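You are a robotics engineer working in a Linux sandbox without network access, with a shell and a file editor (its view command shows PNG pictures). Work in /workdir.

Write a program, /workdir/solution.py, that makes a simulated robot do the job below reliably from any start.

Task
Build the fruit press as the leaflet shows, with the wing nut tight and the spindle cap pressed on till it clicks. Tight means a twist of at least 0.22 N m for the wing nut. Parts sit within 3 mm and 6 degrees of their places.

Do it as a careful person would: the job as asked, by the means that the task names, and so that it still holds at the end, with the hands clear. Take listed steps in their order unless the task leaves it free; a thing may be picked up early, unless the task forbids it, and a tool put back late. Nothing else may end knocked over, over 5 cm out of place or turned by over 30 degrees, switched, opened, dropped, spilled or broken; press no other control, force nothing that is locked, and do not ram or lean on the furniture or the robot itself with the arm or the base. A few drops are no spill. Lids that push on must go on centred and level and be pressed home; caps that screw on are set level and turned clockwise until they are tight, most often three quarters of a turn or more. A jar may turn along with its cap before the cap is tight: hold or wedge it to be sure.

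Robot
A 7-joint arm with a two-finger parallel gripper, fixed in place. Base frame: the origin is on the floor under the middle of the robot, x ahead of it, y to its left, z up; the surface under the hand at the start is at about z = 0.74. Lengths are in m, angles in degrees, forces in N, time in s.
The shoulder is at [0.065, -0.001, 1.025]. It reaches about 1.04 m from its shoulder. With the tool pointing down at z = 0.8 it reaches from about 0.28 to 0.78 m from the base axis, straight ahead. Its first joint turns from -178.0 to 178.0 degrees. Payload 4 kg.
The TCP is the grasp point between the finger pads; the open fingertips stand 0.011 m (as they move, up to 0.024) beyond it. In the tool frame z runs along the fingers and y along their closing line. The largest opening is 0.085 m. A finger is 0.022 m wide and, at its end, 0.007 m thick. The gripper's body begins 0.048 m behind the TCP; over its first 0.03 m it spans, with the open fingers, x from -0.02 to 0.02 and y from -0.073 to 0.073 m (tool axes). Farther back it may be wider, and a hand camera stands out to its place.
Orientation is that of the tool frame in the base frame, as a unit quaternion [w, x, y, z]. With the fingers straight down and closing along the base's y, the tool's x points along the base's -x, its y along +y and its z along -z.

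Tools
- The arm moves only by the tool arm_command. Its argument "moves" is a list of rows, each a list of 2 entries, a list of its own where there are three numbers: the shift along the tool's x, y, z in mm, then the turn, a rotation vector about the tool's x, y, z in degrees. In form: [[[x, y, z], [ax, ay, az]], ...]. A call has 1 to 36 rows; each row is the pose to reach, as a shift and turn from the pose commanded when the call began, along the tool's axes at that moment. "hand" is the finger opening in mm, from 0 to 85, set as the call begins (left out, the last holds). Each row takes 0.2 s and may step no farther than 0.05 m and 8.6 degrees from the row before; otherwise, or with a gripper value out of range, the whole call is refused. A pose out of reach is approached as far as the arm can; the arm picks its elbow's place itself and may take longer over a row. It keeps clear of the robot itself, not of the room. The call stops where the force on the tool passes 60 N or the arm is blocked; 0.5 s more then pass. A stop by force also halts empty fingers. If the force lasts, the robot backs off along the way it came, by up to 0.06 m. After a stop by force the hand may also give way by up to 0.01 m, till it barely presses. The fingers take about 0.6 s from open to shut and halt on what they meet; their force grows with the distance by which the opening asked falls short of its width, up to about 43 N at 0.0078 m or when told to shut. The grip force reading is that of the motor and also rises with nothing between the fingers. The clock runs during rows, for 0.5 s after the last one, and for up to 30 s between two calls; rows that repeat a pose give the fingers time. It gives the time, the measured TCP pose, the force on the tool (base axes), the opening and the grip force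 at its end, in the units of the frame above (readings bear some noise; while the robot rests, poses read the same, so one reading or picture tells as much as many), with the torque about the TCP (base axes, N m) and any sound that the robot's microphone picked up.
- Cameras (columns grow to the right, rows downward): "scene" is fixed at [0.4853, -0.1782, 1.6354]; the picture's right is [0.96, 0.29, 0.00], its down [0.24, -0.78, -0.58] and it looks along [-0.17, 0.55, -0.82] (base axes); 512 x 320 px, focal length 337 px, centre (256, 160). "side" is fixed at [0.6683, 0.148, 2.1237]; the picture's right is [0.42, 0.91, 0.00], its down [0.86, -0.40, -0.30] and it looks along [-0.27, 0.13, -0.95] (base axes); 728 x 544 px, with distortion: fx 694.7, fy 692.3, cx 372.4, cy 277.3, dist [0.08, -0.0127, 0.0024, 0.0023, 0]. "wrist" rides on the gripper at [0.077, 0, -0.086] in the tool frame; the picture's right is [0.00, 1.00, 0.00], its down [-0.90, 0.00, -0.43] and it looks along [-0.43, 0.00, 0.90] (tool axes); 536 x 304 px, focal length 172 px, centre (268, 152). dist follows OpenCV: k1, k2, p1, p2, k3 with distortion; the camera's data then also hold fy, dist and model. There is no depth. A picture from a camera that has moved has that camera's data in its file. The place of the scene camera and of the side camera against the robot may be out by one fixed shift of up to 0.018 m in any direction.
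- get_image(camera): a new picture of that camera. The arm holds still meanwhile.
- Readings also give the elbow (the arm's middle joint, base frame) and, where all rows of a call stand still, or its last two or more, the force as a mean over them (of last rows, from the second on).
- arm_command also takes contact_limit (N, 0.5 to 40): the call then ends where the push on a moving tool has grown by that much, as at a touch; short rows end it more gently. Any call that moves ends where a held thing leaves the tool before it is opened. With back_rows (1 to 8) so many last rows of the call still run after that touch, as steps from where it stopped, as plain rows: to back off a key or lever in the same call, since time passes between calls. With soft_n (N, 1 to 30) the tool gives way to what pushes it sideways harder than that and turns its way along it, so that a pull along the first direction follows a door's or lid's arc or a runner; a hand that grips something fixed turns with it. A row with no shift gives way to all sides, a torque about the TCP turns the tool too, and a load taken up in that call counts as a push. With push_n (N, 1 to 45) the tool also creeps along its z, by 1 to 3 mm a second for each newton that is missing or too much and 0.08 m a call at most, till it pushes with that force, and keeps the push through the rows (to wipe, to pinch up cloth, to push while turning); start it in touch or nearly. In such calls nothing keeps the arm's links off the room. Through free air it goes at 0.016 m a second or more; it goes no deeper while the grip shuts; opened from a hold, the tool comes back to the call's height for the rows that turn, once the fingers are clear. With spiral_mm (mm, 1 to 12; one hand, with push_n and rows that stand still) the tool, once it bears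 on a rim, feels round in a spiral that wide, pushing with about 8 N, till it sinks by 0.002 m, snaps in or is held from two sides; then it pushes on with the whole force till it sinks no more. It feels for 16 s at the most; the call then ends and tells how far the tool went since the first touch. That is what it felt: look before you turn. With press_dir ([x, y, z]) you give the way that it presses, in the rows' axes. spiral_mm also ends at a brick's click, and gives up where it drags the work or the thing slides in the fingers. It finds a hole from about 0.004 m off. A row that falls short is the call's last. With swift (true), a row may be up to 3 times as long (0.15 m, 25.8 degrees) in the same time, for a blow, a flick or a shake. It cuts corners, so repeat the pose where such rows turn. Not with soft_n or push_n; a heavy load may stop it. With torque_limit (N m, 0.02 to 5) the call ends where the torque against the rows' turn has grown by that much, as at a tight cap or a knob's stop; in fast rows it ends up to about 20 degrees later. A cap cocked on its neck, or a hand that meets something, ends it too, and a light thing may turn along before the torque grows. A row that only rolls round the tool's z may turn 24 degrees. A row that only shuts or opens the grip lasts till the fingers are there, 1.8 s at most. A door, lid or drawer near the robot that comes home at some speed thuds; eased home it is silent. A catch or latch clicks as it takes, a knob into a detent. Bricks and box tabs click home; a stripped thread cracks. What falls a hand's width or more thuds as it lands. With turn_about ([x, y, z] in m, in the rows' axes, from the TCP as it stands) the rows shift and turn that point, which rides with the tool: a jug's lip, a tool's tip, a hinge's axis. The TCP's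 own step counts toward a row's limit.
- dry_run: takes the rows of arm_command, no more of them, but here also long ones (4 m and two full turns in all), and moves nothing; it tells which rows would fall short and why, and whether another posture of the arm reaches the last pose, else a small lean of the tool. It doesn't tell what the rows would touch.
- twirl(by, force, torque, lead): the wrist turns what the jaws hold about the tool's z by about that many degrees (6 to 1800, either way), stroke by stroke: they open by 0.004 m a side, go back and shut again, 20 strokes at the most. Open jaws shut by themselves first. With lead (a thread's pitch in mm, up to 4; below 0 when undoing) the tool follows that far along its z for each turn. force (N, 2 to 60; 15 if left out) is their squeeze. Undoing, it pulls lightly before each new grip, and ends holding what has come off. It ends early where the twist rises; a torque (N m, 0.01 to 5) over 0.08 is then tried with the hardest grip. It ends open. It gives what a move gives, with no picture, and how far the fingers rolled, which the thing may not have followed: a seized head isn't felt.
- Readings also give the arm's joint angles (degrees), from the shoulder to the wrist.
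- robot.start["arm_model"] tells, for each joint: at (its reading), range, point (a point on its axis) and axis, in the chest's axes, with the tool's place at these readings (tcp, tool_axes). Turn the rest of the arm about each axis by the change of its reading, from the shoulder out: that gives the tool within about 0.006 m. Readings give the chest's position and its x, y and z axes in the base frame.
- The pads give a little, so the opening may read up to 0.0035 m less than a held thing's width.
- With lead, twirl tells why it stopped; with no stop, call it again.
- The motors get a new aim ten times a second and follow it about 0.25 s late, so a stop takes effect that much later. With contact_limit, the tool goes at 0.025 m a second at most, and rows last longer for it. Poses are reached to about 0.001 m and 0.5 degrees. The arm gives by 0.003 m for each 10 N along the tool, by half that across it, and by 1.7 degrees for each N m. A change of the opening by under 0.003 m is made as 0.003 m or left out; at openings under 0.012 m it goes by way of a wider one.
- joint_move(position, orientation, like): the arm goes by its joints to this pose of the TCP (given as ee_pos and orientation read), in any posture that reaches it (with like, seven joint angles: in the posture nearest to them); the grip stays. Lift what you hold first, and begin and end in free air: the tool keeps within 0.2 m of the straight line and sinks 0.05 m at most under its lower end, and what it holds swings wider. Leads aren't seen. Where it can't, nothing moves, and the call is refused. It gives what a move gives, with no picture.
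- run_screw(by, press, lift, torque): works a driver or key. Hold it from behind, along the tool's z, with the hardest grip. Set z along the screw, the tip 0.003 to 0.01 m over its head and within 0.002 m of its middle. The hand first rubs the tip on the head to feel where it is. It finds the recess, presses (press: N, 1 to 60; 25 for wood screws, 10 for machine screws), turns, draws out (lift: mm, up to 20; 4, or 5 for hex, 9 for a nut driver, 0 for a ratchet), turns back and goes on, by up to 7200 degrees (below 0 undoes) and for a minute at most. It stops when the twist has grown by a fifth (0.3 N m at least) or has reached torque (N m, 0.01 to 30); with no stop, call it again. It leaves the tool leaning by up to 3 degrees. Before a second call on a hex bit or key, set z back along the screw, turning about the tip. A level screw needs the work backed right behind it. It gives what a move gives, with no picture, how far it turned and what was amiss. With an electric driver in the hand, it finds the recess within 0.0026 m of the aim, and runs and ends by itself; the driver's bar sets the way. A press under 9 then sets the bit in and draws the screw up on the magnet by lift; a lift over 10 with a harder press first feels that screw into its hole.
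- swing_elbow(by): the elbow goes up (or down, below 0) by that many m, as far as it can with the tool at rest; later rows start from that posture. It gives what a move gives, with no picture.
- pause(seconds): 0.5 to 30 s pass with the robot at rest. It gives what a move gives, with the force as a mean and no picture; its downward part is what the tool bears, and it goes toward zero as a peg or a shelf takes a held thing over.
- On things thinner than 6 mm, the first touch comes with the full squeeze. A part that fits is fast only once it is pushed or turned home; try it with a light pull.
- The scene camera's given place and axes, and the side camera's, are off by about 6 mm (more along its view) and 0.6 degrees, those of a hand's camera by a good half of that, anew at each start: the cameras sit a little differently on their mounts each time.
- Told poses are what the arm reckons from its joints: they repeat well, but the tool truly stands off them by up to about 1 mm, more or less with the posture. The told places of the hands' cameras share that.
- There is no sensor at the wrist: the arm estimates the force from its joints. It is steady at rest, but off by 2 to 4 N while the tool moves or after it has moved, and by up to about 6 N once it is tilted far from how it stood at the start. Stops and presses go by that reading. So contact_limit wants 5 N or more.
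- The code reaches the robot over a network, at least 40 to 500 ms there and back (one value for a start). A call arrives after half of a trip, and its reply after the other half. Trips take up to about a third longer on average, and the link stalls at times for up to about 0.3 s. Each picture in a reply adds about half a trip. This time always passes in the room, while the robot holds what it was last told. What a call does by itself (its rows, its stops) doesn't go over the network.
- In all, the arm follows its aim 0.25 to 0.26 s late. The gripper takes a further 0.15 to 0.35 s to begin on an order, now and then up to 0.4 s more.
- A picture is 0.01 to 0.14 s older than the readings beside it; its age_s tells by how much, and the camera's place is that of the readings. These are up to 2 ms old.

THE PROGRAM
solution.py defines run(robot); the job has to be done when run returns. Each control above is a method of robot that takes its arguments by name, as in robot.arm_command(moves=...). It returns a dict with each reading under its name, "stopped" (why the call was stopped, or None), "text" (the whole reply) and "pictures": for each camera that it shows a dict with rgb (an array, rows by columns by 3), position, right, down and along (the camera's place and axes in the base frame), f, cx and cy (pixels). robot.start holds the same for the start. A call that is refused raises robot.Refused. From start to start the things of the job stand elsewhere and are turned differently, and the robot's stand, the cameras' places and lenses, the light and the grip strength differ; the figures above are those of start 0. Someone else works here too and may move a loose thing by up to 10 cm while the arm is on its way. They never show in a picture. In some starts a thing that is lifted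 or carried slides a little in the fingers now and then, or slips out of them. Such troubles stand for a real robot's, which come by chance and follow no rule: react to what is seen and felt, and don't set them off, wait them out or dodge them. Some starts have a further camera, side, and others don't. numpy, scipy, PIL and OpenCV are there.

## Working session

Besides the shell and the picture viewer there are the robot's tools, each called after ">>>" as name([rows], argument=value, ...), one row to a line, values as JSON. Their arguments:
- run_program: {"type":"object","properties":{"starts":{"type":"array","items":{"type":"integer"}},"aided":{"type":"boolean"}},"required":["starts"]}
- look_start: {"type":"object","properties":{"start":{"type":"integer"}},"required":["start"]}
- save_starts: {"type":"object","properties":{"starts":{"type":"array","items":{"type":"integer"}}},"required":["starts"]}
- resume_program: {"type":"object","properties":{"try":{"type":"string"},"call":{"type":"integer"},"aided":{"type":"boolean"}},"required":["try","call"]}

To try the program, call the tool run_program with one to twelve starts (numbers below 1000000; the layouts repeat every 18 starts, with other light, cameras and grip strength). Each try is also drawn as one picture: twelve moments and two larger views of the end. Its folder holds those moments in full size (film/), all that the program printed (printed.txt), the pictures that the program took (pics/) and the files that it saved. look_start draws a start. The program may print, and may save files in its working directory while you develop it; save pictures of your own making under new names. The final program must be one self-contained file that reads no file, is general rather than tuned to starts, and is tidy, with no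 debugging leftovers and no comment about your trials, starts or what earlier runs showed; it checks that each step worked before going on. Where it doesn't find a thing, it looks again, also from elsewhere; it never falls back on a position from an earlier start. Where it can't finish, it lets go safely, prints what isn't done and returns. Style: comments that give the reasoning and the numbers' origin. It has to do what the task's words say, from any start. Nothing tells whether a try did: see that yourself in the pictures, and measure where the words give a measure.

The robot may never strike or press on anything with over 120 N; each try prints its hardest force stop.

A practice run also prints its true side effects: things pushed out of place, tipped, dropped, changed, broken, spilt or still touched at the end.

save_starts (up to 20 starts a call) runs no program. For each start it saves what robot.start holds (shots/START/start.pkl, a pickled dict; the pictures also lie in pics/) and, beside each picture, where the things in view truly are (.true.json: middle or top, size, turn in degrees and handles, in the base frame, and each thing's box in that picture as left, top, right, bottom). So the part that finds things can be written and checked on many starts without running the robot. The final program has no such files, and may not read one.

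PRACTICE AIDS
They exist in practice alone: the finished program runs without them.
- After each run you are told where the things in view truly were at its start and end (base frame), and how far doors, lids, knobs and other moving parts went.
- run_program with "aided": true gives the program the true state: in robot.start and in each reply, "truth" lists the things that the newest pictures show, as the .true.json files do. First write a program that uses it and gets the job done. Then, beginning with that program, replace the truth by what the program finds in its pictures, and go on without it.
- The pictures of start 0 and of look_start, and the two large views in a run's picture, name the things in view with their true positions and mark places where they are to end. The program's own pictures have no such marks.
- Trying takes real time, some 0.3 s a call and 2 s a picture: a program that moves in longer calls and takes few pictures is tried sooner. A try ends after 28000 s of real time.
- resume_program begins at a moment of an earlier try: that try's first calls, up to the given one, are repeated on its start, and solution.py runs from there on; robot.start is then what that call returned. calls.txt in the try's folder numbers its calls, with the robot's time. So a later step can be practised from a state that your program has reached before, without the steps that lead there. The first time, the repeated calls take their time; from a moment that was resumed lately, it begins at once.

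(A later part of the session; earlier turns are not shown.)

```bash
cd /workdir; cat src/p4* src/p5*
```

```text
# ------------------------------------------------------------------------------------------ arm

class Stuck(Exception):
    """The work cannot go on."""


class Missed(Stuck):
    """This attempt at a step went wrong; another may do."""


class Slipped(Missed):
    """The held thing has left the fingers."""


UPPER_ARM, FOREARM, WRIST_TO_TCP = 0.4208, 0.3143, 0.3095   # from robot.start["arm_model"]
STRETCH, BEND, ROLL = 0.727, 113, 160   # a little inside the limits: 0.735 m, 117 and 175 degrees


def hand_at(point, heading, pitch=0.0):
    """A pose with the fingers down.  The camera looks toward heading; with pitch the fingers tip
    that way too, and the camera comes lower."""
    return shift(*point) @ spin(Z, heading) @ spin(Y, 180 - pitch)


def heading_and_lean(T):
    lean = tipping(-Z, T[:3, 2])
    return bearing(-(spin(lean, -1) @ T)[:3, 0]), lean


def upward(T):
    """The steepest way up for the hand at T that has no part along the fingers' closing line."""
    up = Z - T[2, 1] * T[:3, 1]
    return up / norm(up)


def backed(T, rise):
    return shift(*rise * upward(T)) @ T


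def straight(A, B, step=0.04, turn=8.0):
    """Poses from A (left out) to B, evenly spaced."""
    roll = turn_between(A, B)
    n = max(1, int(np.ceil(max(apart(A, B) / step, norm(roll) / turn))))
    return [shift(*(B - A)[:3, 3] * k / n) @ A @ spin(roll, k / n) for k in range(1, n + 1)]


def thinned(start, path, step=0.045, turn=8.2):
    """As few of a path's closely spaced poses as the limits of a row (0.05 m, 8.6 degrees) allow."""
    rows = [start]
    for here, then in zip(path, path[1:] + [None]):
        if then is None or apart(rows[-1], then) > step or norm(turn_between(rows[-1], then)) > turn:
            rows += straight(rows[-1], here, step, turn)
    return rows[1:]


class Arm:
    """Sends poses to the robot, and knows what it can reach."""

    def __init__(self, robot):
        self.robot, self.mount, self.heard = robot, np.zeros(6), ""
        self.holding = 0.0   # the width of what is gripped
        model = robot.start["arm_model"]
        self.shoulder = np.add(robot.start["chest position"], model["point"][0][:2] + model["point"][1][2:])
        self.read(robot.start)
        self.aim = self.pose

    def read(self, reply):
        self.pose = shift(*reply["ee_pos"])
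        self.pose[:3, :3] = Rotation.from_quat(np.roll(reply["orientation"], -1)).as_matrix()
        self.gap, self.roll = reply["finger_gap"], reply["joint angles"][6]
        self.force, self.torque = np.array(reply["ft_force"]), np.array(reply["ft_torque"])
        self.heard += "".join(line for line in reply["text"].splitlines() if line.startswith("heard"))

    def posture(self, T):
        """With the elbow up: the distance from shoulder to wrist, and the last two joints' angles.
        The bend counts as below 0 where the hand points up from the forearm."""
        span = T[:3, 3] - WRIST_TO_TCP * T[:3, 2] - self.shoulder
        stretch = norm(span)
        along = span / stretch
        up = Z - along[2] * along
        cos = np.clip((stretch ** 2 + FOREARM ** 2 - UPPER_ARM ** 2) / (2 * stretch * FOREARM), -1, 1)
        sin, up = np.sqrt(1 - cos ** 2), up / norm(up)
        forearm, above = (cos * along - sin * up) @ T[:3, :3], (sin * along + cos * up) @ T[:3, 2]
        return stretch, np.degrees(np.arccos(forearm[2])) * (-1 if above > 0.1 else 1), bearing(forearm)

    def in_reach(self, T, pivot=None):
        """T, with the fingers tipped outward about pivot as far as the arm needs to get there."""
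        pivot = T[:3, 3] if pivot is None else pivot
        axis, lean, leaning = np.cross(toward(self.azimuth(T)), Z), 0.0, T
        while lean < 60:
            stretch, bend, _ = self.posture(leaning)
            lack = max((stretch - STRETCH) / 0.006, (bend - BEND) / 3)   # no more than the degrees needed
            if lack <= 0:
                break
            lean += lack + 0.1
            leaning = about(pivot, spin(axis, lean)) @ T
        return leaning

    def azimuth(self, T):
        return bearing(T[:3, 3] - self.shoulder)

    def across(self, A, B, bow=(0, 0, 0)):
        """Closely spaced poses from A, near which the hand is, to B, along an arc whose middle lies
        bow off the straight line.  The hand turns whichever way round keeps the last joint off its stops."""
        (begin, lean_a), (end, lean_b) = heading_and_lean(A), heading_and_lean(B)
        turn = self.posture(self.in_reach(B))[2] - self.roll + self.azimuth(B) - self.azimuth(A)
        turn += wrap(end - begin - turn)
        n = 1 + int(max((apart(A, B) + 2 * norm(bow)) / 0.014, (abs(turn) + norm(lean_b - lean_a)) / 4))
        return [shift(*(A + (B - A) * s)[:3, 3] + 4 * s * (1 - s) * np.array(bow)) @ spin(lean_a + (lean_b - lean_a) * s)
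                @ hand_at((0, 0, 0), begin + turn * s) for s in np.arange(n + 1) / n]

    def send(self, poses, opening=None, **limits):
        """Runs through the poses.  Tells whether something stopped the hand on the way."""
        if opening is not None:
            limits["hand"], self.holding = min(85.0, 1000 * opening), 0.0
        for k in range(0, len(poses), 36):
            rows = poses[k:k + 36]
            moves = [[(1000 * (inv(self.aim) @ P)[:3, 3]).tolist(), turn_between(self.aim, P).tolist()] for P in rows]
            try:
                reply = self.robot.arm_command(moves=moves, **limits)
            except self.robot.Refused as why:
                raise Missed(f"the robot refused a move ({why})") from why
            self.read(reply)
            # Rows count from the pose last commanded, which a stop sets to where the hand got.
            cut_short = reply["stopped"] or "out of reach" in reply["text"]
            self.aim = self.pose if cut_short else rows[-1]
            if "left the tool" in (reply["stopped"] or "") or self.gap < 0.5 * self.holding:
                self.holding = 0.0
                raise Slipped("a part has slipped")
            if reply["stopped"]:
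                return True
            if cut_short and poses[k + 36:]:
                return self.send(straight(self.aim, poses[k + 36]) + poses[k + 37:], **limits)
        return False

    def line(self, T, step=0.04, **limits):
        return self.send(straight(self.aim, T, step), **limits)

    def set_fingers(self, opening):
        self.send([self.aim], opening)

    def grip(self, width):
        """Shuts the fingers.  Tells whether they hold something about that wide."""
        self.set_fingers(0)
        self.holding = self.gap if abs(self.gap - width) < 0.003 + 0.05 * width else 0.0
        return bool(self.holding)

    def slide(self, offset, step=0.012, **limits):
        """Moves straight by the offset, leaning only as far as the reach asks."""
        start = self.aim
        return self.send([self.in_reach(shift(*np.multiply(offset, s)) @ start) for s in ticks(0, 1, step / norm(offset))[1:]], **limits)

    def rest(self):
        """In free air, later moves count from where the hand really is."""
        self.aim = self.pose

    def look(self):
        reply = self.robot.get_image(camera="wrist")
        return View(reply["pictures"]["wrist"], self.pose, self.gap, self.mount)


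# ---------------------------------------------------------------------------- what stands where

class Thing:
    """Something seen.  One that is in a rack, on the stand or in the hand moves with that."""

    def __init__(self, name, pose):
        self.name, self.shape = name, SHAPES[name]
        self.put(pose)

    def put(self, pose, on=None):
        self.on, self.local, self.lost = on, pose if on is None else inv(on.pose) @ pose, False

    @property
    def pose(self):
        return self.local if self.on is None else self.on.pose @ self.local

    @property
    def middle(self):
        return carry(self.pose, middle_of(self.name))

    def skin(self, step=0.004):
        return carry(self.pose, skin_of(self.name, step))


@functools.cache
def hand_points(gap_mm):
    """Points on the fingers' ends, and points on the rest of the hand."""
    solids = hand_shape(gap_mm / 1000)
    ends = [solids[k] for k in (0, 1, 6, 7)]
    return (np.vstack([s.surface(0.003) for s in ends]),
            np.vstack([s.surface(0.016 if s.bound > 0.1 else 0.008) for s in solids if s not in ends]))


def hand_skin(*gaps):
    """The same, for several openings together."""
    return [np.vstack([hand_points(round(1000 * gap))[k] for gap in gaps]) for k in (0, 1)]


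def clearance(points, solids, enough=0.02):
    """The least distance of the points from the bench and the solids, if less than enough."""
    low, high = points.min(0), points.max(0)
    least = min(enough, low[2] - BENCH)
    for solid in solids:
        margin = max(least, 0)
        if not solid.hollow and (solid.low < high + margin).all() and (solid.high > low - margin).all():
            near = points[((points > solid.low - margin) & (points < solid.high + margin)).all(1)]
            least = min(least, solid.distance(near).min(initial=least))
        if least < -0.003:
            break
    return least


class Relief:
    """A map of how high the hand has to stay, and of where a fall would do the most harm."""

    CELL, EDGE, CELLS = 0.004, -0.4, 420
    MARGIN = 0.018   # for the arm's lag in bends, and for a part that sinks in the fingers

    def __init__(self, things, ground):
        # Flat parts may have been moved anywhere, so the whole bench counts as 25 mm high.
        heights = np.zeros((self.CELLS, self.CELLS), np.float32)
        for thing in things:
            skin = thing.skin(0.003)
            np.maximum.at(heights, self.index(skin), skin[:, 2] - BENCH)
        self.floor = BENCH + self.MARGIN + self.widened(heights.clip(0.025), self.MARGIN)
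        beyond = np.ones_like(heights)
        if len(ground):
            cv2.fillConvexPoly(beyond, cv2.convexHull(np.column_stack(self.index(ground)[::-1]).astype(np.int32)), 0)
        self.taken = np.maximum(heights > 0, beyond)
        self.room = distance_transform_edt(self.taken == 0) * self.CELL
        self.harm = cv2.blur(self.taken + 2 * beyond + 2 * (heights > 0.04), (15, 15))

    def index(self, points):
        return tuple(np.rint((points[..., :2] - self.EDGE) / self.CELL).clip(0, self.CELLS - 1).astype(int).T)

    def widened(self, heights, margin):
        return cv2.dilate(heights, cv2.getStructuringElement(cv2.MORPH_ELLIPSE, (2 * round(margin / self.CELL) + 1,) * 2))

    def lack(self, points):
        """How far the points must rise to be clear; below 0, how far they may sink."""
        return (self.floor[self.index(points)] - points[:, 2]).max()


class Bench:
    """Knows what stands where, keeps that up to date, and moves the hand round it."""

    FOUND = 0.48   # things score 0.55 or more, look-alikes under 0.45

    def __init__(self, arm):
        self.arm, self.things, self.stand, self.knocks = arm, [], None, 0
        self.ground = np.zeros((0, 3))   # points known to be over the bench

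    def named(self, name):
        return [t for t in self.things if t.name == name]

    def riders(self, host):
        return [t for t in self.things if t.on is host]

    @property
    def held(self):
        return next(iter(self.riders(self.arm)), None)

    def standing(self, *but):
        return [t for t in self.things if t not in but and t.on not in but + (self.arm,)]

    def solids(self, *but):
        """The solids of all that stands about, but for these things and what is on them."""
        return [s for t in self.standing(*but) for s in placed(t.shape, t.pose) if not s.hollow]

    def relief(self, *but):
        return Relief(self.standing(*but), self.ground)

    def with_riders(self, thing):
        """A thing's shape, and the shapes of what is on it without their colours."""
        riders = [s for t in self.riders(thing) for s in placed(t.shape, t.local)]
        for solid in riders:
            solid.colour = None
        return thing.shape + riders

    def sockets(self, but):
        """The pockets and slots in which no other stave stands: what they are in, and where."""
        every = [(rack, pocket) for rack in self.named("rack") for pocket in POCKETS] + [(self.stand, slot) for slot in SLOTS]
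        return [(host, seat) for host, seat in every if all(t is but or apart(t.local, seat) > 0.008 for t in self.riders(host))]

    # Moving

    def route(self, goal, bow, points, relief):
        """Poses from over the hand to over goal that clear everything.  An empty hand stays up.
        A part goes as low as it can, so that it would not fall far."""
        way = self.arm.across(self.arm.aim, goal, bow)
        ends, k = (way[0][2, 3], goal[2, 3]), np.arange(len(way))
        heights = np.full(len(way), max(ends))
        least = heights * (not self.held)
        least[[0, -1]] = np.maximum(least[0], ends)
        slopes = 0.03 * (abs(k[:, None] - k) - 1).clip(0)
        for _ in range(3):   # height and lean depend on each other
            poses = [self.arm.in_reach(raised(P, height - P[2, 3])) for P, height in zip(way, heights)]
            needs = heights + [relief.lack(carry(P, points)) for P in poses]
            heights = (np.maximum(needs, least) - slopes).max(1)
        return [self.arm.in_reach(raised(P, height - P[2, 3])) for P, height in zip(way, heights)]

    def move(self, goal, opening=None):
        """Straight up, across, and straight down to goal.  A part goes round things, not over them."""
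        arm, part, relief = self.arm, self.held, self.relief()
        points = np.vstack(hand_skin(arm.gap, opening or arm.gap) + ([carry(part.local, skin_of(part.name, 0.005))] if part else []))

        def risk(way):
            places = np.array([carry(P @ part.local, middle_of(part.name)) for P in way])
            lengths = norm(np.diff(places, axis=0), axis=1) + 0.003
            return lengths @ (1 + (places[:, 2] - BENCH) / 0.1 + 2 * relief.harm[relief.index(places)])[1:]

        bows = [(0, 0, 0)] + [reach * toward(a) for reach in (0.05, 0.1) for a in range(0, 360, 45) if part]
        ways = [self.route(goal, bow, points, relief) for bow in bows]
        way, rows = min(ways, key=risk) if part else ways[0], [arm.aim]
        legs = [[raised(arm.aim, z) for z in ticks(0, way[0][2, 3] - arm.aim[2, 3], 0.01)],
                [P for A, B in zip(way, way[1:]) for P in straight(A, B, 0.012)],
                [raised(goal, z) for z in ticks(way[-1][2, 3] - goal[2, 3], 0, 0.01)]]
        for leg in legs:
            leg = [arm.in_reach(P) for P in leg]
            if apart(rows[-1], leg[-1]) > 0.001 or norm(turn_between(rows[-1], leg[-1])) > 0.1:
                rows += thinned(rows[-1], leg) + leg[-1:]   # the repeat keeps the arm from cutting the corner
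            if opening and opening > arm.gap + 0.01 and len(rows) > 1 and relief.lack(carry(arm.aim, points)) > 0.01:
                self.go(rows[1:])   # the fingers open only once they are out from between things
                rows = [arm.aim]
        self.go(rows[1:] or rows, opening)

    def go(self, rows, opening=None):
        if self.arm.send(rows, opening):
            self.knocks += 1
            raise (Missed if self.knocks < 3 else Stuck)("the arm ran into something")

    def look_from(self, eye, heading):
        """A picture of the bench below the point eye."""
        T = hand_at((0, 0, 0), heading, -8)
        self.move(shift(*(eye - carry(T, CAMERA))) @ T, None if self.held else 0.085)
        return self.arm.look()

    def look_round(self, point, rise, back, floor):
        """Pictures of a point from four sides: from rise above it and back from it, or as much
        higher as keeps the hand off things and over the height floor."""
        arm, relief, points, views = self.arm, self.relief(), np.vstack(hand_skin(0.085)), []
        for roll in sorted((135, 45, -45, -135), reverse=arm.roll > 0):
            heading = roll - 180 + arm.azimuth(shift(*point))
            T = hand_at(point + rise * Z - back * toward(heading), heading)
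            while relief.lack(hand := carry(arm.in_reach(T), points)) > 0 or hand[:, 2].min() < floor:
                T = raised(T, 0.01)
            self.move(T, 0.085)
            views.append(arm.look())
        return views

    # Finding everything at the start

    def sweep(self, radius=0.6):
        """Pictures of all the bench within reach.  They are widest across the camera's heading."""
        azimuths = [5, 27, 49, 71, 93][::1 if bearing(self.arm.pose[:3, 3]) < 49 else -1]
        return [self.look_from(radius * toward(a) + 1.11 * Z, a - 90) for a in azimuths]

    def places(self, step, but=None):
        """Places within reach that nothing known covers."""
        places = grid(ticks(-0.3, 1.0, step), ticks(-0.3, 1.0, step), [BENCH])
        places = places[(abs(norm(places[:, :2], axis=1) - 0.65) < 0.35) & (abs(bearing(places.T) - 50) < 65)]
        return places[~hidden(places + 0.001 * Z, 100 * Z, self.solids(*[but] * bool(but)))]

    def search(self, thing, views):
        """The pose of a thing that stands upright on the bench; None if none is good enough."""
        shape, around = self.with_riders(thing), self.solids(thing)
        turns = [0] if thing.name == "stand" else None
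        found = [settle(views, shape, T, around) for T in spot(views, shape, self.places(0.004, thing), around, turns)]
        T, score = max(found, key=lambda f: f[1], default=(None, 0))
        if score < self.FOUND:
            return None
        return find_spout(views, T, around) if thing.name == "stand" else T

    def add(self, name, views):
        """Enters a new thing.  If the views don't show it, more are taken, nearer and farther out."""
        thing = Thing(name, UPRIGHT)
        for radius in (None, 0.5, 0.7):
            if radius:
                views += self.sweep(radius)
            T = self.search(thing, views)
            if T is not None:
                thing.put(T)
                self.things.append(thing)
                return thing
        raise Stuck(f"the {name} is nowhere to be seen")

    def survey(self):
        """Finds everything, and how the camera sits on its mount."""
        for _ in range(3):
            self.things, views = [], self.sweep()
            self.stand = self.add("stand", views)
            views += self.look_round(carry(self.stand.pose, SPINDLE_TOP * Z), 0.035, 0, BENCH)
            near = [v for v in views if norm((v.eye - self.stand.pose[:3, 3])[:2]) < 0.35]
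            self.arm.mount, T, share = calibrate(near, self.stand.pose)
            if share > 0.75:   # 0.95 is usual
                break
        else:
            raise Stuck("the pictures of the stand don't agree")
        self.stand.put(T)
        for view in views:
            view.remount(self.arm.mount)
        facing, places = bearing(T[:3, 3]), self.places(0.012)   # the leaflet stands behind the stand and faces the robot
        places = places[norm(places - T[:3, 3] - 0.3 * toward(facing), axis=1) < 0.22]
        self.things.append(Thing("leaflet", find_leaflet(views, places, facing + ticks(-30, 30, 3))))
        # Big things first: they hide the small ones, and rule out look-alikes.
        for name in ("hoop", "rack", "rack", "disc", "plate", "block", "nut", "cap", "collar"):
            thing = self.add(name, views)
            for pocket in POCKETS if name == "rack" else ():
                self.things.append(Thing("stave", UPRIGHT))
                self.things[-1].put(thing.pose @ pocket, on=thing)
        self.ground = np.vstack([t.skin(0.02) for t in self.things])

    # Keeping up

    def fit_seated(self, name, views, T, around):
        """Fits a part that is about at its seat T, allowing for the play that it has there."""
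        shape = SHAPES[name]
        if name != "stave":
            turns = 0 if is_round(shape, UPRIGHT) else ticks(-90, 90, 2)
            return refit(views, shape, T, variants(T, T, 0, 0, ticks(0, 0.015, 0.003), 0, 0, turns), (0.001, 0.001, 0.001, 0.5, 0.5, 3), around, T)
        foot = T @ shift(z=0.007)
        tries = variants(T, foot, 0, 0, 0, ticks(-6, 6, 1), ticks(-10, 10, 1), 0)
        return refit(views, shape, T, tries, (0.0005, 0.0005, 0, 1, 1, 0.5), around, foot)

    def follow(self, thing, views):
        """Refits a thing that should be about where it was.  Tells whether it is."""
        T, shape, around = thing.pose, self.with_riders(thing), self.solids(thing)
        if self.held:
            around += placed(self.held.shape, self.held.pose)
        if thing.on:
            T, score = self.fit_seated(thing.name, views, T, around)
            if tilt_of(T) < 1.5:   # then its weight stands it upright
                T = about(T[:3, 3], spin(tipping(T[:3, 2], Z))) @ T
        elif thing.name in ("stand", "rack"):
            T, score = refit(views, shape, T, nearby(T, 0.008, 4), (0.0015, 0.0015, 0, 0, 0, 1), around)
            score += 0.1   # many of their edges lie in the dark between staves
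        else:
            T, score = settle(views, shape, T, around, 0.004)
        if score > 0.45:
            thing.put(T, thing.on)
        return score > 0.45

    def guesses(self, part, views, near, reach, hunches=()):
        """Where a part may be, best first: a score, the pose, and what it sits in or on."""
        known = self.solids(part)
        evidence = Evidence(views, part.name, known, near, reach)
        found = [(score, T, None) for score, T in evidence.poses(hunches)]
        for host, seat in self.sockets(part) if part.name == "stave" else [(self.stand, shift(z=PARTS[part.name].low))]:
            if norm((carry(host.pose, seat[:3, 3]) - near)[:2]) < reach:
                T, share = self.fit_seated(part.name, views, host.pose @ seat, known)
                found.append((evidence.judge(T, share, seated=True), T, host))
        return sorted(found, key=first, reverse=True)

    def find_host(self, host):
        """Finds the stand or a rack that has been moved with all that is on it."""
        was, views = host.pose, []
        for radius in (0.6, 0.5, 0.7):
            views += self.sweep(radius)
            T = self.search(host, views)
            if T is not None:
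                return host.put(T @ spin(Z, 180 * (host.name == "rack" and T[:3, 0] @ was[:3, 0] < 0)))
        raise Stuck(f"the {host.name} is nowhere to be seen")

    def find_part(self, part):
        """Finds a part that has fallen or been moved: first round where it was, then everywhere."""
        was = part.middle
        self.things.remove(part)
        try:
            for near in [was, self.stand.middle] + [0.6 * toward(a) for a in (20, 45, 70, 90, 0)]:
                near = np.r_[near[:2], BENCH]
                views = self.look_round(near, 0.24, 0.06, BENCH + SPINDLE_TOP + 0.03)
                for thing in self.standing():   # the fall may have shoved other things
                    if thing.name != "leaflet" and thing.on is not self.stand and norm((thing.middle - near)[:2]) < 0.2:
                        self.follow(thing, views)
                tried = []
                for score, T, _ in self.guesses(part, views, near, 0.24):
                    middle, top = carry(T, middle_of(part.name)), carry(T, skin_of(part.name))[:, 2].max()
                    if score > 0.25 and len(tried) < 2 and all(norm(middle - other) > 0.05 for other in tried):
                        tried.append(middle)
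                        close = self.look_round(middle, 0.11, 0.03, top + 0.04)
                        score, T, host = next(iter(self.guesses(part, close, middle, 0.09, [T])), (0, T, None))
                        if score > 0.42:
                            return part.put(max((T @ S for S in PARTS[part.name].flips), key=lambda P: P[2, 2]), host)
            raise Stuck(f"the {part.name} is nowhere to be seen")
        finally:
            self.things.append(part)
```

```bash
cd /workdir; cat src/p6*
```

```text
# ------------------------------------------------------------------------------- choosing grips

class Hold(NamedTuple):
    """A way to grip a part."""
    tool: np.ndarray   # the hand's pose in the part's frame
    width: float
    opening: float
    cost: float


def hold_at(width, tip, pitch, heading=0, wider=0.024, cost=0.0):
    """The grip in which the middle of the fingertips' end comes to lie at tip."""
    return Hold(hand_at(tip, heading, pitch) @ shift(z=-fingertip(width)), width, width + wider, cost)


def axial_holds(width, low, pitches, cost=0.0):
    """Grips across a part's axis, with the pads' lowest corner at the height low."""
    return [hold_at(width, (0.014 * sin, 0, low + 0.011 * abs(sin)), p, cost=cost * abs(p))
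            for p, sin in zip(pitches, np.sin(np.radians(pitches)))]


def stave_holds():
    """The staves stand under 6 mm apart on the inside, so the pads keep to their outer 7 mm.
    The steep pitches, with the hand outside the basket, suit a stave that lies on the bench."""
    return [hold_at(0.022, (0.011 * np.cos(np.radians(p)) - 0.002 + max(0, 0.0002 * p), 0, 0.081), p * side, 90 - 90 * side, 0.014, 0.06 * abs(p))
            for side in (1, -1) for p in (-65, -55, -45, -24, -18, -14, -10, -5, 0, 5, 10, 14, 18, 24)]


def hoop_holds():
    """The hoop is wider than the hand opens, so it is taken by its wall."""
    pitches = (-28, -20, -10, 0, 10, 20, 28)
    return [hold_at(0.016, (0.008 * sin, y, 0.004 + 0.011 * abs(sin)), p, wider=0.02, cost=0.01 * abs(p))
            for y in (-0.0605, 0.0605) for p, sin in zip(pitches, np.sin(np.radians(pitches)))]


def pinches(width, *points, heading=0):
    """Grips from all round a closing line through each point.  Where there is no room for the
    middle of the pads, their end or a corner has to do."""
    pads = (0, 0.009, 0), (0, 0.004, 1), (0.007, 0.004, 1.5), (-0.007, 0.004, 1.5), (0.008, 0.0025, 2.5), (-0.008, 0.0025, 2.5)
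    return [Hold(hand_at(point, heading, pitch) @ shift(side, 0, depth - fingertip(width)), width, min(width + 0.012, 0.085), cost)
            for point in points for pitch in range(-180, 180, 10) for side, depth, cost in pads]


def on_axis(*heights):
    return [height * Z for height in heights]


def either_end(name):
    return UPRIGHT, about(middle_of(name), UPSIDE_DOWN)


ANY_WAY, BOTH_WAYS = np.arange(0, 360, 15), (0, 180)


class Part(NamedTuple):
    low: float                     # the height of its underside in the press
    holds: list                    # grips that suit its place there
    pinches: list                  # grips to stand it up again after a fall
    turns: tuple = ANY_WAY         # turns about its axis that leave it looking the same
    flips: tuple = (UPRIGHT,)      # the same for turning it over
    seated: tuple = ANY_WAY        # the turns that it may have in the press
    entry: float = SPINDLE_TOP     # the height at which it meets what it goes into or over
    driven: float = 0.0            # the last stretch, which it has to be screwed or pressed down
    release: float = 0.012         # how much the fingers open to let go in the press


# In the leaflet's order.  The spindle stands far out of the disc and plate, so the hand takes
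# them aslant, beside it.
PARTS = {
    "disc": Part(0.042, axial_holds(0.024, 0.006, (38, 45), 0.1), pinches(0.024, *on_axis(0.015))),
    "stave": Part(SLOT_FLOOR, stave_holds(),
                  pinches(0.022, *on_axis(0.085, 0.068, 0.048)) + pinches(0.010, *on_axis(0.085, 0.068, 0.048), heading=90),
                  BOTH_WAYS, either_end("stave"), (0,), SLOT_MOUTH, release=0.002),
    "hoop": Part(0.124, hoop_holds(), pinches(0.016, (0, 0.0605, 0.012), (0, -0.0605, 0.012)), entry=0.137, release=0.008),
    "plate": Part(0.066, axial_holds(0.024, 0.062, (30, 38, 45), 0.05), pinches(0.024, *on_axis(0.072, 0.05))),
    "block": Part(0.151, axial_holds(0.032, 0.003, (-20, -10, -5, 0, 5, 10, 20), 0.03),
                  pinches(0.032, (0, 0, 0.01), (0.028, 0, 0.01), (-0.028, 0, 0.01)) + pinches(0.080, (0, 0, 0.01), heading=90),
                  BOTH_WAYS, either_end("block"), BOTH_WAYS),
    "collar": Part(0.171, axial_holds(0.032, 0.002, (-10, 0, 10, 20), 0.05), pinches(0.032, *on_axis(0.005)), flips=either_end("collar")),
    "nut": Part(0.181, axial_holds(0.024, 0.0025, (0,)),
                pinches(0.024, *on_axis(0.008)) + pinches(0.058, *on_axis(0.018), heading=90) + pinches(0.007, (0.022, 0, 0.017), (-0.022, 0, 0.017)),
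                BOTH_WAYS, driven=0.010),
    "cap": Part(0.205, axial_holds(0.021, 0.0025, (-10, 0, 10, 20), 0.05), pinches(0.021, *on_axis(0.008)), driven=0.0015),
}


class Place(NamedTuple):
    """Where a part is to be put."""
    host: Thing                  # the stand or a rack; None for the bare bench
    seat: np.ndarray             # the part's pose in the host's frame
    guided: float = 0.0          # how far it goes into or over the host
    release: float = 0.012
    cost: float = 0.0
    tipped: np.ndarray = UPRIGHT   # how it stands on an edge, against its seat, when it is let go

    @property
    def pose(self):
        return self.seat if self.host is None else self.host.pose @ self.seat


class Plan(NamedTuple):
    cost: float
    hold: Hold = None
    same: np.ndarray = None   # which of its like-looking poses the part is taken to be in
    place: Place = None


HOPELESS = 40   # costs: 0 is comfortable; from 10 on, the hand brushes something or the arm falls short


def strain(arm, T, guided, rise):
    """The cost of the arm's posture, for coming down to T from rise above it.  Over the last
    stretch, guided long, the part cannot lean."""
    def lean(P):
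        return norm(turn_between(P, arm.in_reach(P)))

    slant, heel = 180 - tilt_of(T), abs(np.degrees(np.arcsin(T[2, 1])))
    if slant > 80 or heel > 50:
        return HOPELESS
    _, bend, roll = arm.posture(T)
    cost = 0.08 * max(0, slant - 45) + 0.05 * heel + 0.5 * max(0, abs(roll) - ROLL + 10)
    cost += 0.3 * max(0, 25 - bend) + max(0, 12 - bend)   # a straight wrist swings wildly
    cost += 40 * max(0, 0.28 - norm((T[:3, 3] - WRIST_TO_TCP * T[:3, 2] - arm.shoulder)[:2]))   # so does one near the base
    return cost if cost > HOPELESS else cost + 4 * lean(T) + 1.5 * lean(raised(T, guided)) + 0.02 * lean(raised(T, rise))


def crowding(arm, T, gaps, solids, rise, own=()):
    """The cost of the lack of room for the hand on that way, with the fingers at either of the
    gaps.  At the last gap they must also pass the solids own."""
    if carry(T, np.vstack(hand_skin(gaps[0])))[:, 2].min() < BENCH - 0.001:
        return HOPELESS
    path = [arm.in_reach(backed(T, z)) for z in ticks(0, rise, 0.02)]
    ends, rest = (np.vstack([carry(P, points) for P in path]) for points in hand_skin(*gaps))
    cost = (np.interp(clearance(ends, solids, 0.008), (-0.003, -0.001, 0, 0.008), (40, 10, 1.5, 0))
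            + np.interp(clearance(rest, solids), (-0.003, 0.002, 0.005, 0.02), (60, 10, 2, 0)))
    if own and cost < HOPELESS:
        passing = np.vstack([carry(P, points) for P in path for points in hand_skin(gaps[-1])])
        cost += HOPELESS * ramp(-clearance(passing, own, 0.001), 0, 0.002)
    return cost


class Planner:
    """Chooses how to take a part so that the same grip also suits where it goes."""

    def __init__(self, bench):
        self.bench, self.arm = bench, bench.arm
        self.failed = []   # poses of the hand in which a grip went wrong

    def takings(self, part, hold, solids):
        """The ways to take a part with that hold."""
        kind, own = PARTS[part.name], placed(part.shape, part.pose)
        if part.on is self.bench.stand:   # there is little room in the press
            hold = hold._replace(opening=hold.width + kind.release + 0.002)
        for same in (flip @ spin(Z, a) for flip in kind.flips for a in kind.turns):
            T = part.pose @ same @ hold.tool
            cost = hold.cost + strain(self.arm, T, 0.016 if part.on else 0.002, 0.06)
            if cost < HOPELESS:
                cost += crowding(self.arm, T, (hold.width, hold.opening), solids, 0.06, own)
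                cost += 4 * sum(apart(T, P) < 0.012 and norm(turn_between(T, P)) < 14 for P in self.failed)
            yield Plan(cost, hold, same)

    def placing(self, hold, place, solids, limit=HOPELESS):
        """The cost of putting a part there with that hold; exact only if it is under limit."""
        T, rise = place.pose @ place.tipped @ hold.tool, max(0.04, place.guided + 0.02)
        cost = place.cost + strain(self.arm, T, place.guided, rise)
        return cost if cost >= limit else cost + crowding(self.arm, T, (hold.width + place.release,), solids, rise)

    def cheapest(self, part, holds, places):
        """The best plan to bring a part to one of the places."""
        best, solids, known = Plan(HOPELESS), self.bench.solids(part), {}
        for cost, hold, same, _ in sorted((plan for hold in holds for plan in self.takings(part, hold, solids)), key=first):
            if cost >= best.cost:
                break
            begin = self.arm.posture(part.pose @ same @ hold.tool)[2]
            for place in (p for p in places if cost + p.cost < best.cost):
                key = id(hold), id(place)
                if key not in known:
                    known[key] = self.placing(hold, place, solids, best.cost - cost), self.arm.posture(place.pose @ hold.tool)[2]
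                more, end = known[key]
                # Of equally good ways, take the one with the least rolling of the wrist.
                best = min(best, Plan(cost + more + abs(begin - end) / 400 + abs(begin - self.arm.roll) / 1000, hold, same, place), key=first)
        return best

    def seats(self, name, seat):
        kind = PARTS[name]
        return [Place(self.bench.stand, raised(seat, kind.driven) @ spin(Z, a), kind.entry - kind.low - kind.driven, kind.release)
                for a in kind.seated]

    def rests(self, part):
        """Places to put a part down: a stave in a free pocket, and any part on the open bench."""
        name, relief, places = part.name, self.bench.relief(part), []
        for host, seat in self.bench.sockets(part) if name == "stave" else ():
            top = carry(host.pose @ seat, STAVE * Z)
            if host.name == "rack":   # far pockets are hard to take from again
                cost = 3 * norm(top - part.middle) + 40 * max(0, norm(top[:2]) - 0.65)
                places += [Place(host, seat @ spin(Z, a), RACK_TOP - RACK_FLOOR, cost=cost) for a in BOTH_WAYS]
        skin = skin_of(name)
        spots = np.array([radius * toward(a) + BENCH * Z for radius in ticks(0.42, 0.62, 0.02) for a in range(0, 100, 3)])
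        room = relief.room[relief.index(spots)] - norm((skin - middle_of(name))[:, :2], axis=1).max()
        costs = np.interp(room, (0.005, 0.02, 0.08), (HOPELESS, 3, 0)) + 3 * norm(spots - part.middle, axis=1)
        lies = [lie @ spin(Z, a) for lie in LIES[name] for a in PARTS[name].turns if a == 0 or a % 90 == 0 and abs(lie[2, 2]) < 0.5]
        # An upright part may be let go a little tipped, as it then falls onto its foot.
        turns = [spin(axis, a) for axis in (X, Y) for a in (20, -20)]
        tips = [about(skin[carry(turn, skin)[:, 2].argmin()], turn) for turn in turns]
        for _ in range(3):
            spot, cost = spots[costs.argmin()], costs.min()
            costs[norm(spots - spot, axis=1) < 0.07] = HOPELESS
            for lie in lies:
                for a in range(0, 360, 30):
                    # Each quarter turn takes one more grip, which is easiest with the hand leaning sideways.
                    outward = abs((spin(Z, a) @ lie)[0])
                    more = tilt_of(lie) / 7.5 + 4 * outward[1 if lie[2, 2] < -0.5 else 2]
                    seat = shift(*spot) @ spin(Z, bearing(spot) + a) @ lie
                    places.append(Place(None, seat, cost=cost + more))
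                    places += [Place(None, seat, cost=cost + 4, tipped=tip) for tip in tips if tilt_of(lie) < 1]
        return sorted(places, key=lambda place: place.cost)

    def choose(self, part, seat):
        """A plan that brings a part to its seat or, if no grip will do that, to where one does."""
        kind, seats, solids = PARTS[part.name], self.seats(part.name, seat), self.bench.solids(part)
        plan = self.cheapest(part, kind.holds, seats)
        if plan.cost > 10:
            least = min(self.placing(hold, place, solids) for hold in kind.holds for place in seats)
            if plan.cost > least + 10:
                detour = self.cheapest(part, kind.pinches + kind.holds, self.rests(part))
                if detour.hold and (detour.cost + least + 4 < plan.cost or not plan.hold):
                    return detour
        if not plan.hold:
            raise Stuck(f"the hand cannot get at the {part.name}")
        return plan

    def aside(self, part):
        """Where to put the part that is in the hand."""
        hold, solids = Hold(inv(part.local), self.arm.gap, self.arm.gap, 0), self.bench.solids()
        return min(self.rests(part), key=lambda place: self.placing(hold, place, solids))

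    def way_out(self, part):
        """The level shift that brings a fallen part out from under things, so that it can rise."""
        skin, solids = part.skin(0.005), self.bench.solids(part)
        allowed = min(0, clearance(skin, solids)) - 0.001
        for offset in (reach * toward(a) for reach in ticks(0, 0.12, 0.02) for a in range(0, 360, 30)):
            way = [s * offset + 0.003 * Z for s in ticks(0, 1, 0.125)] + [offset + z * Z for z in ticks(0.003, 0.06, 0.006)]
            if clearance(np.vstack([skin + step for step in way]), solids, 0.001) > allowed:
                return 1.2 * offset
        return np.zeros(3)

    def share_out(self, staves):
        """A stave for each slot.  Far staves need a leaning hand, which not all slots allow."""
        holds, solids = PARTS["stave"].holds, self.bench.solids()
        places = [self.seats("stave", slot)[0] for slot in SLOTS]
        takes = np.array([[min(plan.cost for plan in self.takings(stave, hold, others)) for hold in holds]
                          for stave in staves for others in [self.bench.solids(stave)]])
        puts = np.array([[self.placing(hold, place, solids) for hold in holds] for place in places])
        ways = np.array([[apart(place.pose, stave.pose) for stave in staves] for place in places])
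        return [staves[k] for k in linear_sum_assignment((puts[:, None] + takes).min(2) + 3 * ways)[1]]
```

```bash
cd /workdir; cat src/p7*; cat dev/hook.py
```

```text
# ------------------------------------------------------------------------------------- the work

TOUCH = 9          # N; well over the 2 to 4 N by which the force reading wanders
THREAD = 0.00175   # the spindle's pitch
TIGHT = 0.4        # N m; 0.22 is asked, and the reading may be out by 0.1


class Builder:
    def __init__(self, robot):
        self.arm = Arm(robot)
        self.bench = Bench(self.arm)
        self.planner = Planner(self.bench)
        self.fastened, self.done = set(), []

    def descend(self, T, rise):
        """Comes down to T from rise above it.  Tells whether a touch ended that early."""
        path = [self.arm.in_reach(backed(T, z)) for z in ticks(rise, 0, 0.005)]
        return self.arm.send(straight(self.arm.aim, path[0], 0.005) + path[1:], contact_limit=TOUCH)

    def ascend(self, rise):
        self.arm.slide((backed(self.arm.aim, rise) - self.arm.aim)[:3, 3])

    def check(self, thing, views):
        """Makes sure that a thing, and what it is on, are about where they were."""
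        if thing.on:
            self.check(thing.on, views)
        if not self.bench.follow(thing, views):
            thing.lost = True
            raise Missed(f"the {thing.name} is not where it should be")

    # Taking

    def take(self, part, plan):
        """Looks at a part once more from close by, and grips it."""
        arm, hold, was = self.arm, plan.hold, part.middle
        goal = part.pose @ plan.same @ hold.tool
        rise = part.skin()[:, 2].max() + 0.02 - carry(goal, hand_skin(hold.opening)[0])[:, 2].min()
        self.bench.move(backed(goal, rise), hold.opening)
        self.check(part, [arm.look()])
        arm.rest()
        if norm(part.middle - was) > 0.008:
            raise Missed(f"the {part.name} has moved")
        goal = part.pose @ plan.same @ hold.tool
        blocked = self.descend(goal, rise) and apart(arm.pose, goal) > 0.002
        if blocked or not arm.grip(hold.width):
            self.planner.failed.append(goal)
            arm.set_fingers(hold.opening)
            self.ascend(rise)
            raise Missed(f"the {part.name} could not be gripped")
        # The pads centre and square the part between them; along them it stays as it was.
        off = np.r_[(inv(arm.pose) @ goal)[:3, 3], turn_between(arm.pose, goal)] * (1, 0, 1, 0, 1, 0)
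        part.put(arm.pose @ nudge(off) @ inv(hold.tool), on=arm)

    def lift(self, part, socketed):
        """Draws a part out of its socket, or else out from under things and off the bench."""
        if socketed:
            return self.arm.slide(0.024 * part.pose[:3, 2] * np.sign(part.pose[2, 2]))
        offset = self.planner.way_out(part)
        if offset.any():
            self.arm.slide(offset + 0.003 * Z, contact_limit=TOUCH)
        self.arm.slide(0.024 * Z)

    def follow_held(self, view):
        """Sees how the part lies in the fingers.  One picture cannot tell depth well, so only
        what the part can do is allowed for: sink between the pads, and swing on them."""
        part = self.bench.held
        pads = shift(*carry(view.tool, (0, 0, fingertip(view.gap) - 0.007)))
        closing, up = view.tool[:3, 1], upward(view.tool)
        pads[:3, :3] = np.c_[np.cross(closing, up), closing, up]
        tries = variants(part.pose, pads, 0, 0, ticks(-0.012, 0.004, 0.001), 0, ticks(-12, 12, 0.75), 0)
        T, share = refit([view], part.shape, part.pose, tries, (0.0004, 0.0004, 0.001, 0.3, 1.5, 0.3), pivot=pads)
        part.put(T, on=self.arm)
        return share

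    # Putting

    def lower(self, part, place):
        """Lowers the held part into or over what takes it, till it rests on its seat."""
        arm, rise, tries = self.arm, place.guided + 0.01, 0
        aims = [np.zeros(3)] * 2 + [0.001 * toward(a) for a in (0, 180, 90, 270)]

        def short():
            return (part.pose - place.pose @ place.tipped)[2, 3]

        self.bench.move(raised(place.pose @ place.tipped @ inv(part.local), rise))
        for _ in range(16):
            view = arm.look()
            arm.rest()
            self.follow_held(view)
            if place.host:
                self.check(place.host, [view])
            home = place.pose @ place.tipped @ shift(*aims[tries % 6])
            goal = home @ inv(part.local)
            hover = arm.in_reach(raised(goal, rise))
            if norm(turn_between(arm.aim, hover)) > 1.5 or apart(arm.aim, hover) > 0.006:
                arm.line(hover)
                continue
            # Each turn of the hand brings a new error of its own, so a small one is left as it is.
            goal = about(home[:3, 3], spin(hover[:3, :3] @ turn_between(hover, arm.aim))) @ goal
            self.descend(raised(goal, -0.003), rise - 0.001)
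            if tries and place.host and PARTS[part.name].entry == SPINDLE_TOP and abs(short() - place.guided) < 0.004:
                # It stands on the spindle's end again, so the hand feels round for the bore.
                arm.send([arm.aim] * 2, push_n=8, spiral_mm=3, press_dir=(-arm.aim[2, :3]).tolist())
                arm.rest()
            if 0.004 < short() < place.guided - 0.003:   # it has entered, but rubs
                arm.slide(-(short() + 0.003) * Z, 0.005, contact_limit=1.5 * TOUCH)
            if short() < (0.004 if place.host else 0.008):
                return
            self.ascend(rise - short())
            tries += 1
        raise Missed(f"the {part.name} does not go home")

    def let_go(self, part, place):
        self.arm.set_fingers(self.arm.gap + place.release)
        part.put(place.pose, on=place.host)
        self.ascend(place.guided + 0.02)

    def screw_down(self, nut):
        """Turns the nut down the thread in half turns, till the twist shows that it is tight."""
        arm, turned, width = self.arm, 0.0, self.arm.gap
        axis = self.bench.stand.pose[:3, 3]
        # The last turn is made slowly, since a stop by torque comes late.
        free = 360 * (nut.pose[2, 3] - axis[2] - PARTS["nut"].low) / THREAD - 300

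        def upright(turn, sink=0.0):
            return hand_at((*axis[:2], arm.pose[2, 3] - sink), heading_and_lean(arm.pose)[0] - turn)

        def turn(angle, step, **limits):
            start, before = arm.aim, heading_and_lean(arm.pose)[0]
            stopped = arm.send([start @ spin(Z, a) @ shift(z=THREAD * max(a, 0) / 360) for a in ticks(0, angle, step)[1:]], **limits)
            return stopped, (before - heading_and_lean(arm.pose)[0] + 90) % 360 - 90

        def regrip():
            arm.set_fingers(0.07)   # wide enough to pass the wings
            back = upright(-180)
            turn(-180, 23)
            arm.rest()   # only now has the arm sprung back from where the nut drew it
            arm.line(back)
            if not arm.grip(width):
                nut.lost = True
                raise Missed("the wing nut could not be gripped again")

        arm.line(upright(0, 0.001))
        for _ in range(40):
            if arm.roll < -20:
                regrip()
            stopped, angle = turn(min(180, arm.roll + ROLL), 20 if turned < free else 8, torque_limit=0.3)
            turned += angle
            for _ in range(8 if stopped else 0):
                if abs(arm.torque[2]) > TIGHT:
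                    return
                arm.send([arm.aim @ spin(Z, 4)] * 3)
        raise Stuck("the wing nut does not get tight")

    def press_on(self):
        """Presses the cap down in small steps till it clicks, which takes about 13 N."""
        arm = self.arm
        for _ in range(10):
            if "snap" in arm.heard or arm.force[2] > 32:
                break
            arm.send([raised(arm.aim, -0.0015)] * 2)
        arm.line(raised(arm.pose, 0.001))
        # Without a click, a light pull tells whether it is fast.
        if "snap" not in arm.heard and not arm.slide(0.006 * Z, 0.001, contact_limit=6):
            raise Missed("the cap does not click on")

    def carry_out(self, part, plan):
        """Brings a part to the planned place.  In the press, it is fastened and looked at."""
        arm, stand, place, source = self.arm, self.bench.stand, plan.place, part.on
        self.take(part, plan)
        arm.heard = ""
        self.fastened.discard(part)
        if not (part.name == "nut" and source is stand):   # it may be on the thread already
            self.lift(part, source is not None)
            self.lower(part, place)
        if place.host is not stand:
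            return self.let_go(part, place)
        if part.name == "nut":
            part.put(part.pose, on=stand)   # the hand must not try to lift it any more
            self.screw_down(part)
        elif part.name == "cap":
            self.press_on()
        self.fastened.add(part)
        self.let_go(part, place._replace(seat=raised(place.seat, -PARTS[part.name].driven)))
        if part.name != "stave":
            self.bench.move(hand_at(carry(stand.pose, (SPINDLE_TOP + 0.04) * Z), heading_and_lean(arm.pose)[0]), 0.085)
        self.check(part, [arm.look()])

    def is_seated(self, part, seat):
        """Well inside the 3 mm and 6 degrees allowed.  A stave that leans more would stop the hoop."""
        if part.on is not self.bench.stand or PARTS[part.name].driven and part not in self.fastened:
            return False
        askew = abs(wrap(bearing(part.local[:3, 0]), 180)) if part.name == "block" else 0
        return apart(part.local, seat) < 0.0025 and tilt_of(part.local) < 2.3 and askew < 3

    def fit_part(self, part, seat):
        """Does whatever is next, as things stand, till the part is seen in its seat."""
        arm, bench, trouble = self.arm, self.bench, f"the {part.name} does not stay in its place"
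        for _ in range(24):
            try:
                hosts = [t for t in bench.things if t.lost and t.name not in PARTS]
                if hosts:
                    bench.find_host(hosts[0])
                elif part is bench.held:
                    self.put_aside(part)
                elif part.lost:
                    bench.find_part(part)
                elif self.is_seated(part, seat):
                    return
                else:
                    self.carry_out(part, self.planner.choose(part, seat))
            except Missed as why:
                trouble = why
                if isinstance(why, Slipped):
                    part.put(part.pose)
                    part.lost = True
                if not bench.held:
                    arm.set_fingers(arm.gap + 0.006)
        raise Stuck(trouble)

    def put_aside(self, part):
        place = self.planner.aside(part)
        self.lower(part, place)
        self.let_go(part, place)

    def build(self):
        bench = self.bench
        bench.survey()
        for name, kind in PARTS.items():
            if name == "stave":
                jobs = list(zip(self.planner.share_out(bench.named(name)), SLOTS))
            else:
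                jobs = [(bench.named(name)[0], shift(z=kind.low))]
            for part, seat in jobs:
                self.fit_part(part, seat)
            if name == "stave":   # a later one may have nudged an earlier one
                views = bench.look_round(carry(bench.stand.pose, SPINDLE_TOP * Z), 0.035, 0, BENCH)
                for thing in [bench.stand] + bench.named(name):
                    thing.lost = not bench.follow(thing, views)
                for part, seat in jobs:
                    self.fit_part(part, seat)
            self.done.append(name)

    def leave(self):
        """Puts down what is still held, and takes the hand clear."""
        arm, part = self.arm, self.bench.held
        if part:
            try:
                self.put_aside(part)
            except Stuck:
                arm.holding = 0.0
                arm.slide(-0.3 * Z, contact_limit=TOUCH)
        arm.set_fingers(arm.gap + 0.012)
        arm.slide(0.08 * Z)


def run(robot):
    builder = Builder(robot)
    try:
        builder.build()
        print("The fruit press is built.")
    except Stuck as trouble:
        print(f"Stopped, as {trouble}.  Not fitted:", ", ".join(name for name in PARTS if name not in builder.done))
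    builder.leave()


# ---- practice logging (not part of the final program)
import pickle as _pickle, time as _time, traceback as _tb
np.set_printoptions(suppress=True, linewidth=220, precision=4)
_S = {"n": 0, "t": 0.0, "truth": None, "rec": [], "depth": 0}
def say(*a):
    with open("log.txt", "a") as f: print("%3d %5.1f" % (_S["n"], _S["t"]), *a, file=f)
def _mm(v): return np.round(1000 * np.asarray(v), 1).tolist()
def _d(A, B): return _mm((inv(A) @ B)[:3, 3]), np.round(turn_between(A, B), 1).tolist()
class _Robot:
    def __init__(s, r): s.r, s.start, s.Refused = r, r.start, r.Refused
    def __getattr__(s, name):
        def call(**kw):
            out = getattr(s.r, name)(**kw); _S["n"] += 1; _S["t"] = out.get("t", _S["t"]); _S["reply"] = out
            if name == "get_image": _S["truth"] = out.get("truth")
            return out
        return call
def _true(name, near):
    t = _S["truth"]
    if not t: return None
    t = t["things"] if isinstance(t, dict) else t
    t = [x for x in t if x["name"].split()[-1] == name]
    if not t: return None
    x = min(t, key=lambda x: norm(np.array(x["centre"]) - near))
    return x["centre"], x["yaw"], x["tilt"], x["foot_top_z"]
def _wrap(cls, name, after):
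    if not hasattr(cls, name): return
    old = getattr(cls, name)
    def new(self, *a, **k):
        before = after(self, None, *a, first=True, **k)
        out = old(self, *a, **k)
        after(self, out, *a, first=False, before=before, **k)
        return out
    setattr(cls, name, new)
_read = Arm.read
def _read2(self, reply):
    _read(self, reply); self.reply = reply
Arm.read = _read2
_send = Arm.send
def _send2(self, poses, opening=None, **limits):
    try: return _send(self, poses, opening, **limits)
    finally:
        r = self.reply; extra = [l[:60] for l in r["text"].split("\n") if l.split(":")[0] not in ("t","ee_pos","orientation","ft_force","ft_torque","finger_gap","grasp_force","joint angles","elbow","chest position","chest axes","joints allow a turn about the tool's z of","mean force")]
        st, b, ro = self.posture(self.pose)
        say("   send", len(poses), opening, limits or "", r["ee_pos"], "err", _mm((self.pose - poses[-1])[:3, 3]), round(norm(turn_between(self.pose, poses[-1])), 1), "F", r["ft_force"], "Tz", r["ft_torque"][2], "gap", r["finger_gap"],
            "d%.3f j6 %.0f/%.0f j7 %.0f/%.0f j3 %.0f" % (st, b, r["joint angles"][5], ro, self.roll, r["joint angles"][2]), extra or "")
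Arm.send = _send2
_look = Arm.look
def _look2(self):
    v = _look(self); v.n = _S["n"]; b = _S.get("bench")
    _S["rec"].append(dict(n=v.n, tool=v.tool, gap=v.gap, mount=self.mount, truth=_S["truth"],
        things=[(t.name, t.pose, b.things.index(t.on) if t.on in b.things else None, t is b.held) for t in b.things]))
    _pickle.dump(_S["rec"], open("rec.pkl", "wb"))
    return v
Arm.look = _look2
_fit = fit
def fit(views, shape, T, *a, **k):
    P, share = _fit(views, shape, T, *a, **k); _S["share"] = round(float(share), 2); return P, share
_settle = settle
def settle(*a, **k):
    P, score = _settle(*a, **k); _S["share"] = (_S["share"], round(float(score), 2)); return P, score
def _centre(thing, T): return carry(T, (0, 0, max(s.high[2] for s in thing.shape) / 2))
def _follow(self, out, thing, view, *a, first, before=None, **k):
    if first: return thing.pose
    say(" follow", thing.name, out, "share", _S["share"], _d(before, thing.pose), np.round(_centre(thing, thing.pose), 4), _true(thing.name, _centre(thing, thing.pose)) or "")
_wrap(Bench, "follow", _follow)
def _held(self, out, view, *a, first, before=None, **k):
    p = self.bench.held
    if first: return p.local
    c = _centre(p, view.tool @ p.local)
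    say(" held", p.name, round(out, 2), _d(before, p.local), np.round(c, 4), round(tilt_of(view.tool @ p.local), 1), _true(p.name, c) or "")
_wrap(Builder, "follow_held", _held)
def _pitch(hold): return np.degrees(np.arctan2(-hold.tool[2, 0], -hold.tool[2, 2]))
def _choose(self, out, part, *a, first, before=None, **k):
    if first: return _time.process_time()
    T = part.pose @ out.same @ out.hold.tool
    say("PLAN", part.name, "cost %.1f pitch %.0f w %.0f slant %.0f" % (out.cost, _pitch(out.hold), 1000 * out.hold.width, 180 - tilt_of(T)), np.round(part.middle, 3),
        "->", out.place.host.name if out.place.host else "bench", np.round(out.place.pose[:3, 3], 3), "tilt %.0f" % tilt_of(out.place.pose @ out.place.tipped), "%.1fs" % (_time.process_time() - before))
_wrap(Planner, "choose", _choose)
def _again(self, out, thing, *a, first, before=None, **k):
    say("FIND", thing.name, "..." if first else "FOUND", np.round(thing.middle, 4), round(tilt_of(thing.pose)), "" if first else (thing.on.name if thing.on else None, _true(thing.name, thing.middle)))
_wrap(Bench, "find_part", _again)
_wrap(Bench, "find_host", _again)
def _guesses(self, out, part, views, near, reach, *a, first, before=None, **k):
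    if first: return _time.process_time()
    say(" guesses", reach, [v.n for v in views], np.round(near, 3), [(round(float(s), 2), np.round(carry(T, middle_of(part.name)), 3).tolist(), round(tilt_of(T)), h.name if h else None) for s, T, h in out[:2]], "%.0fs" % (_time.process_time() - before))
_wrap(Bench, "guesses", _guesses)
_init = Stuck.__init__
def _init2(self, *a):
    say("TROUBLE", type(self).__name__, *a); _init(self, *a)
Stuck.__init__ = _init2
def _lower(self, out, part, place, first, before=None):
    if not first: say(" lowered", part.name, "short %.1f" % (1000 * (part.pose - place.pose @ place.tipped)[2, 3]))
_wrap(Builder, "lower", _lower)
def _out(self, out, part, first, before=None):
    if not first and out.any(): say("WAYOUT", out)
_wrap(Planner, "way_out", _out)
def _seated(self, out, part, *a, first, before=None, **k):
    if not first and part.on is self.bench.stand: say("SEATED" if out else "UNSEATED", part.name, _d(a[0], part.local))
_wrap(Builder, "is_seated", _seated)
def _survey(self, out, first, before=None):
    if first: _S["bench"] = self
    else: say("SURVEY", np.round(self.arm.mount * [1e3, 1e3, 1e3, 1, 1, 1], 2), [(t.name, np.round(t.pose[:2, 3], 3).tolist()) for t in self.things if t.name != "stave"])
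_wrap(Bench, "survey", _survey)
_run = run
def run(robot):
    try: _run(_Robot(robot)); print("t %.0f" % _S["t"])
    except Exception: say(_tb.format_exc()); print(_tb.format_exc()[-600:])
    say("END")
```

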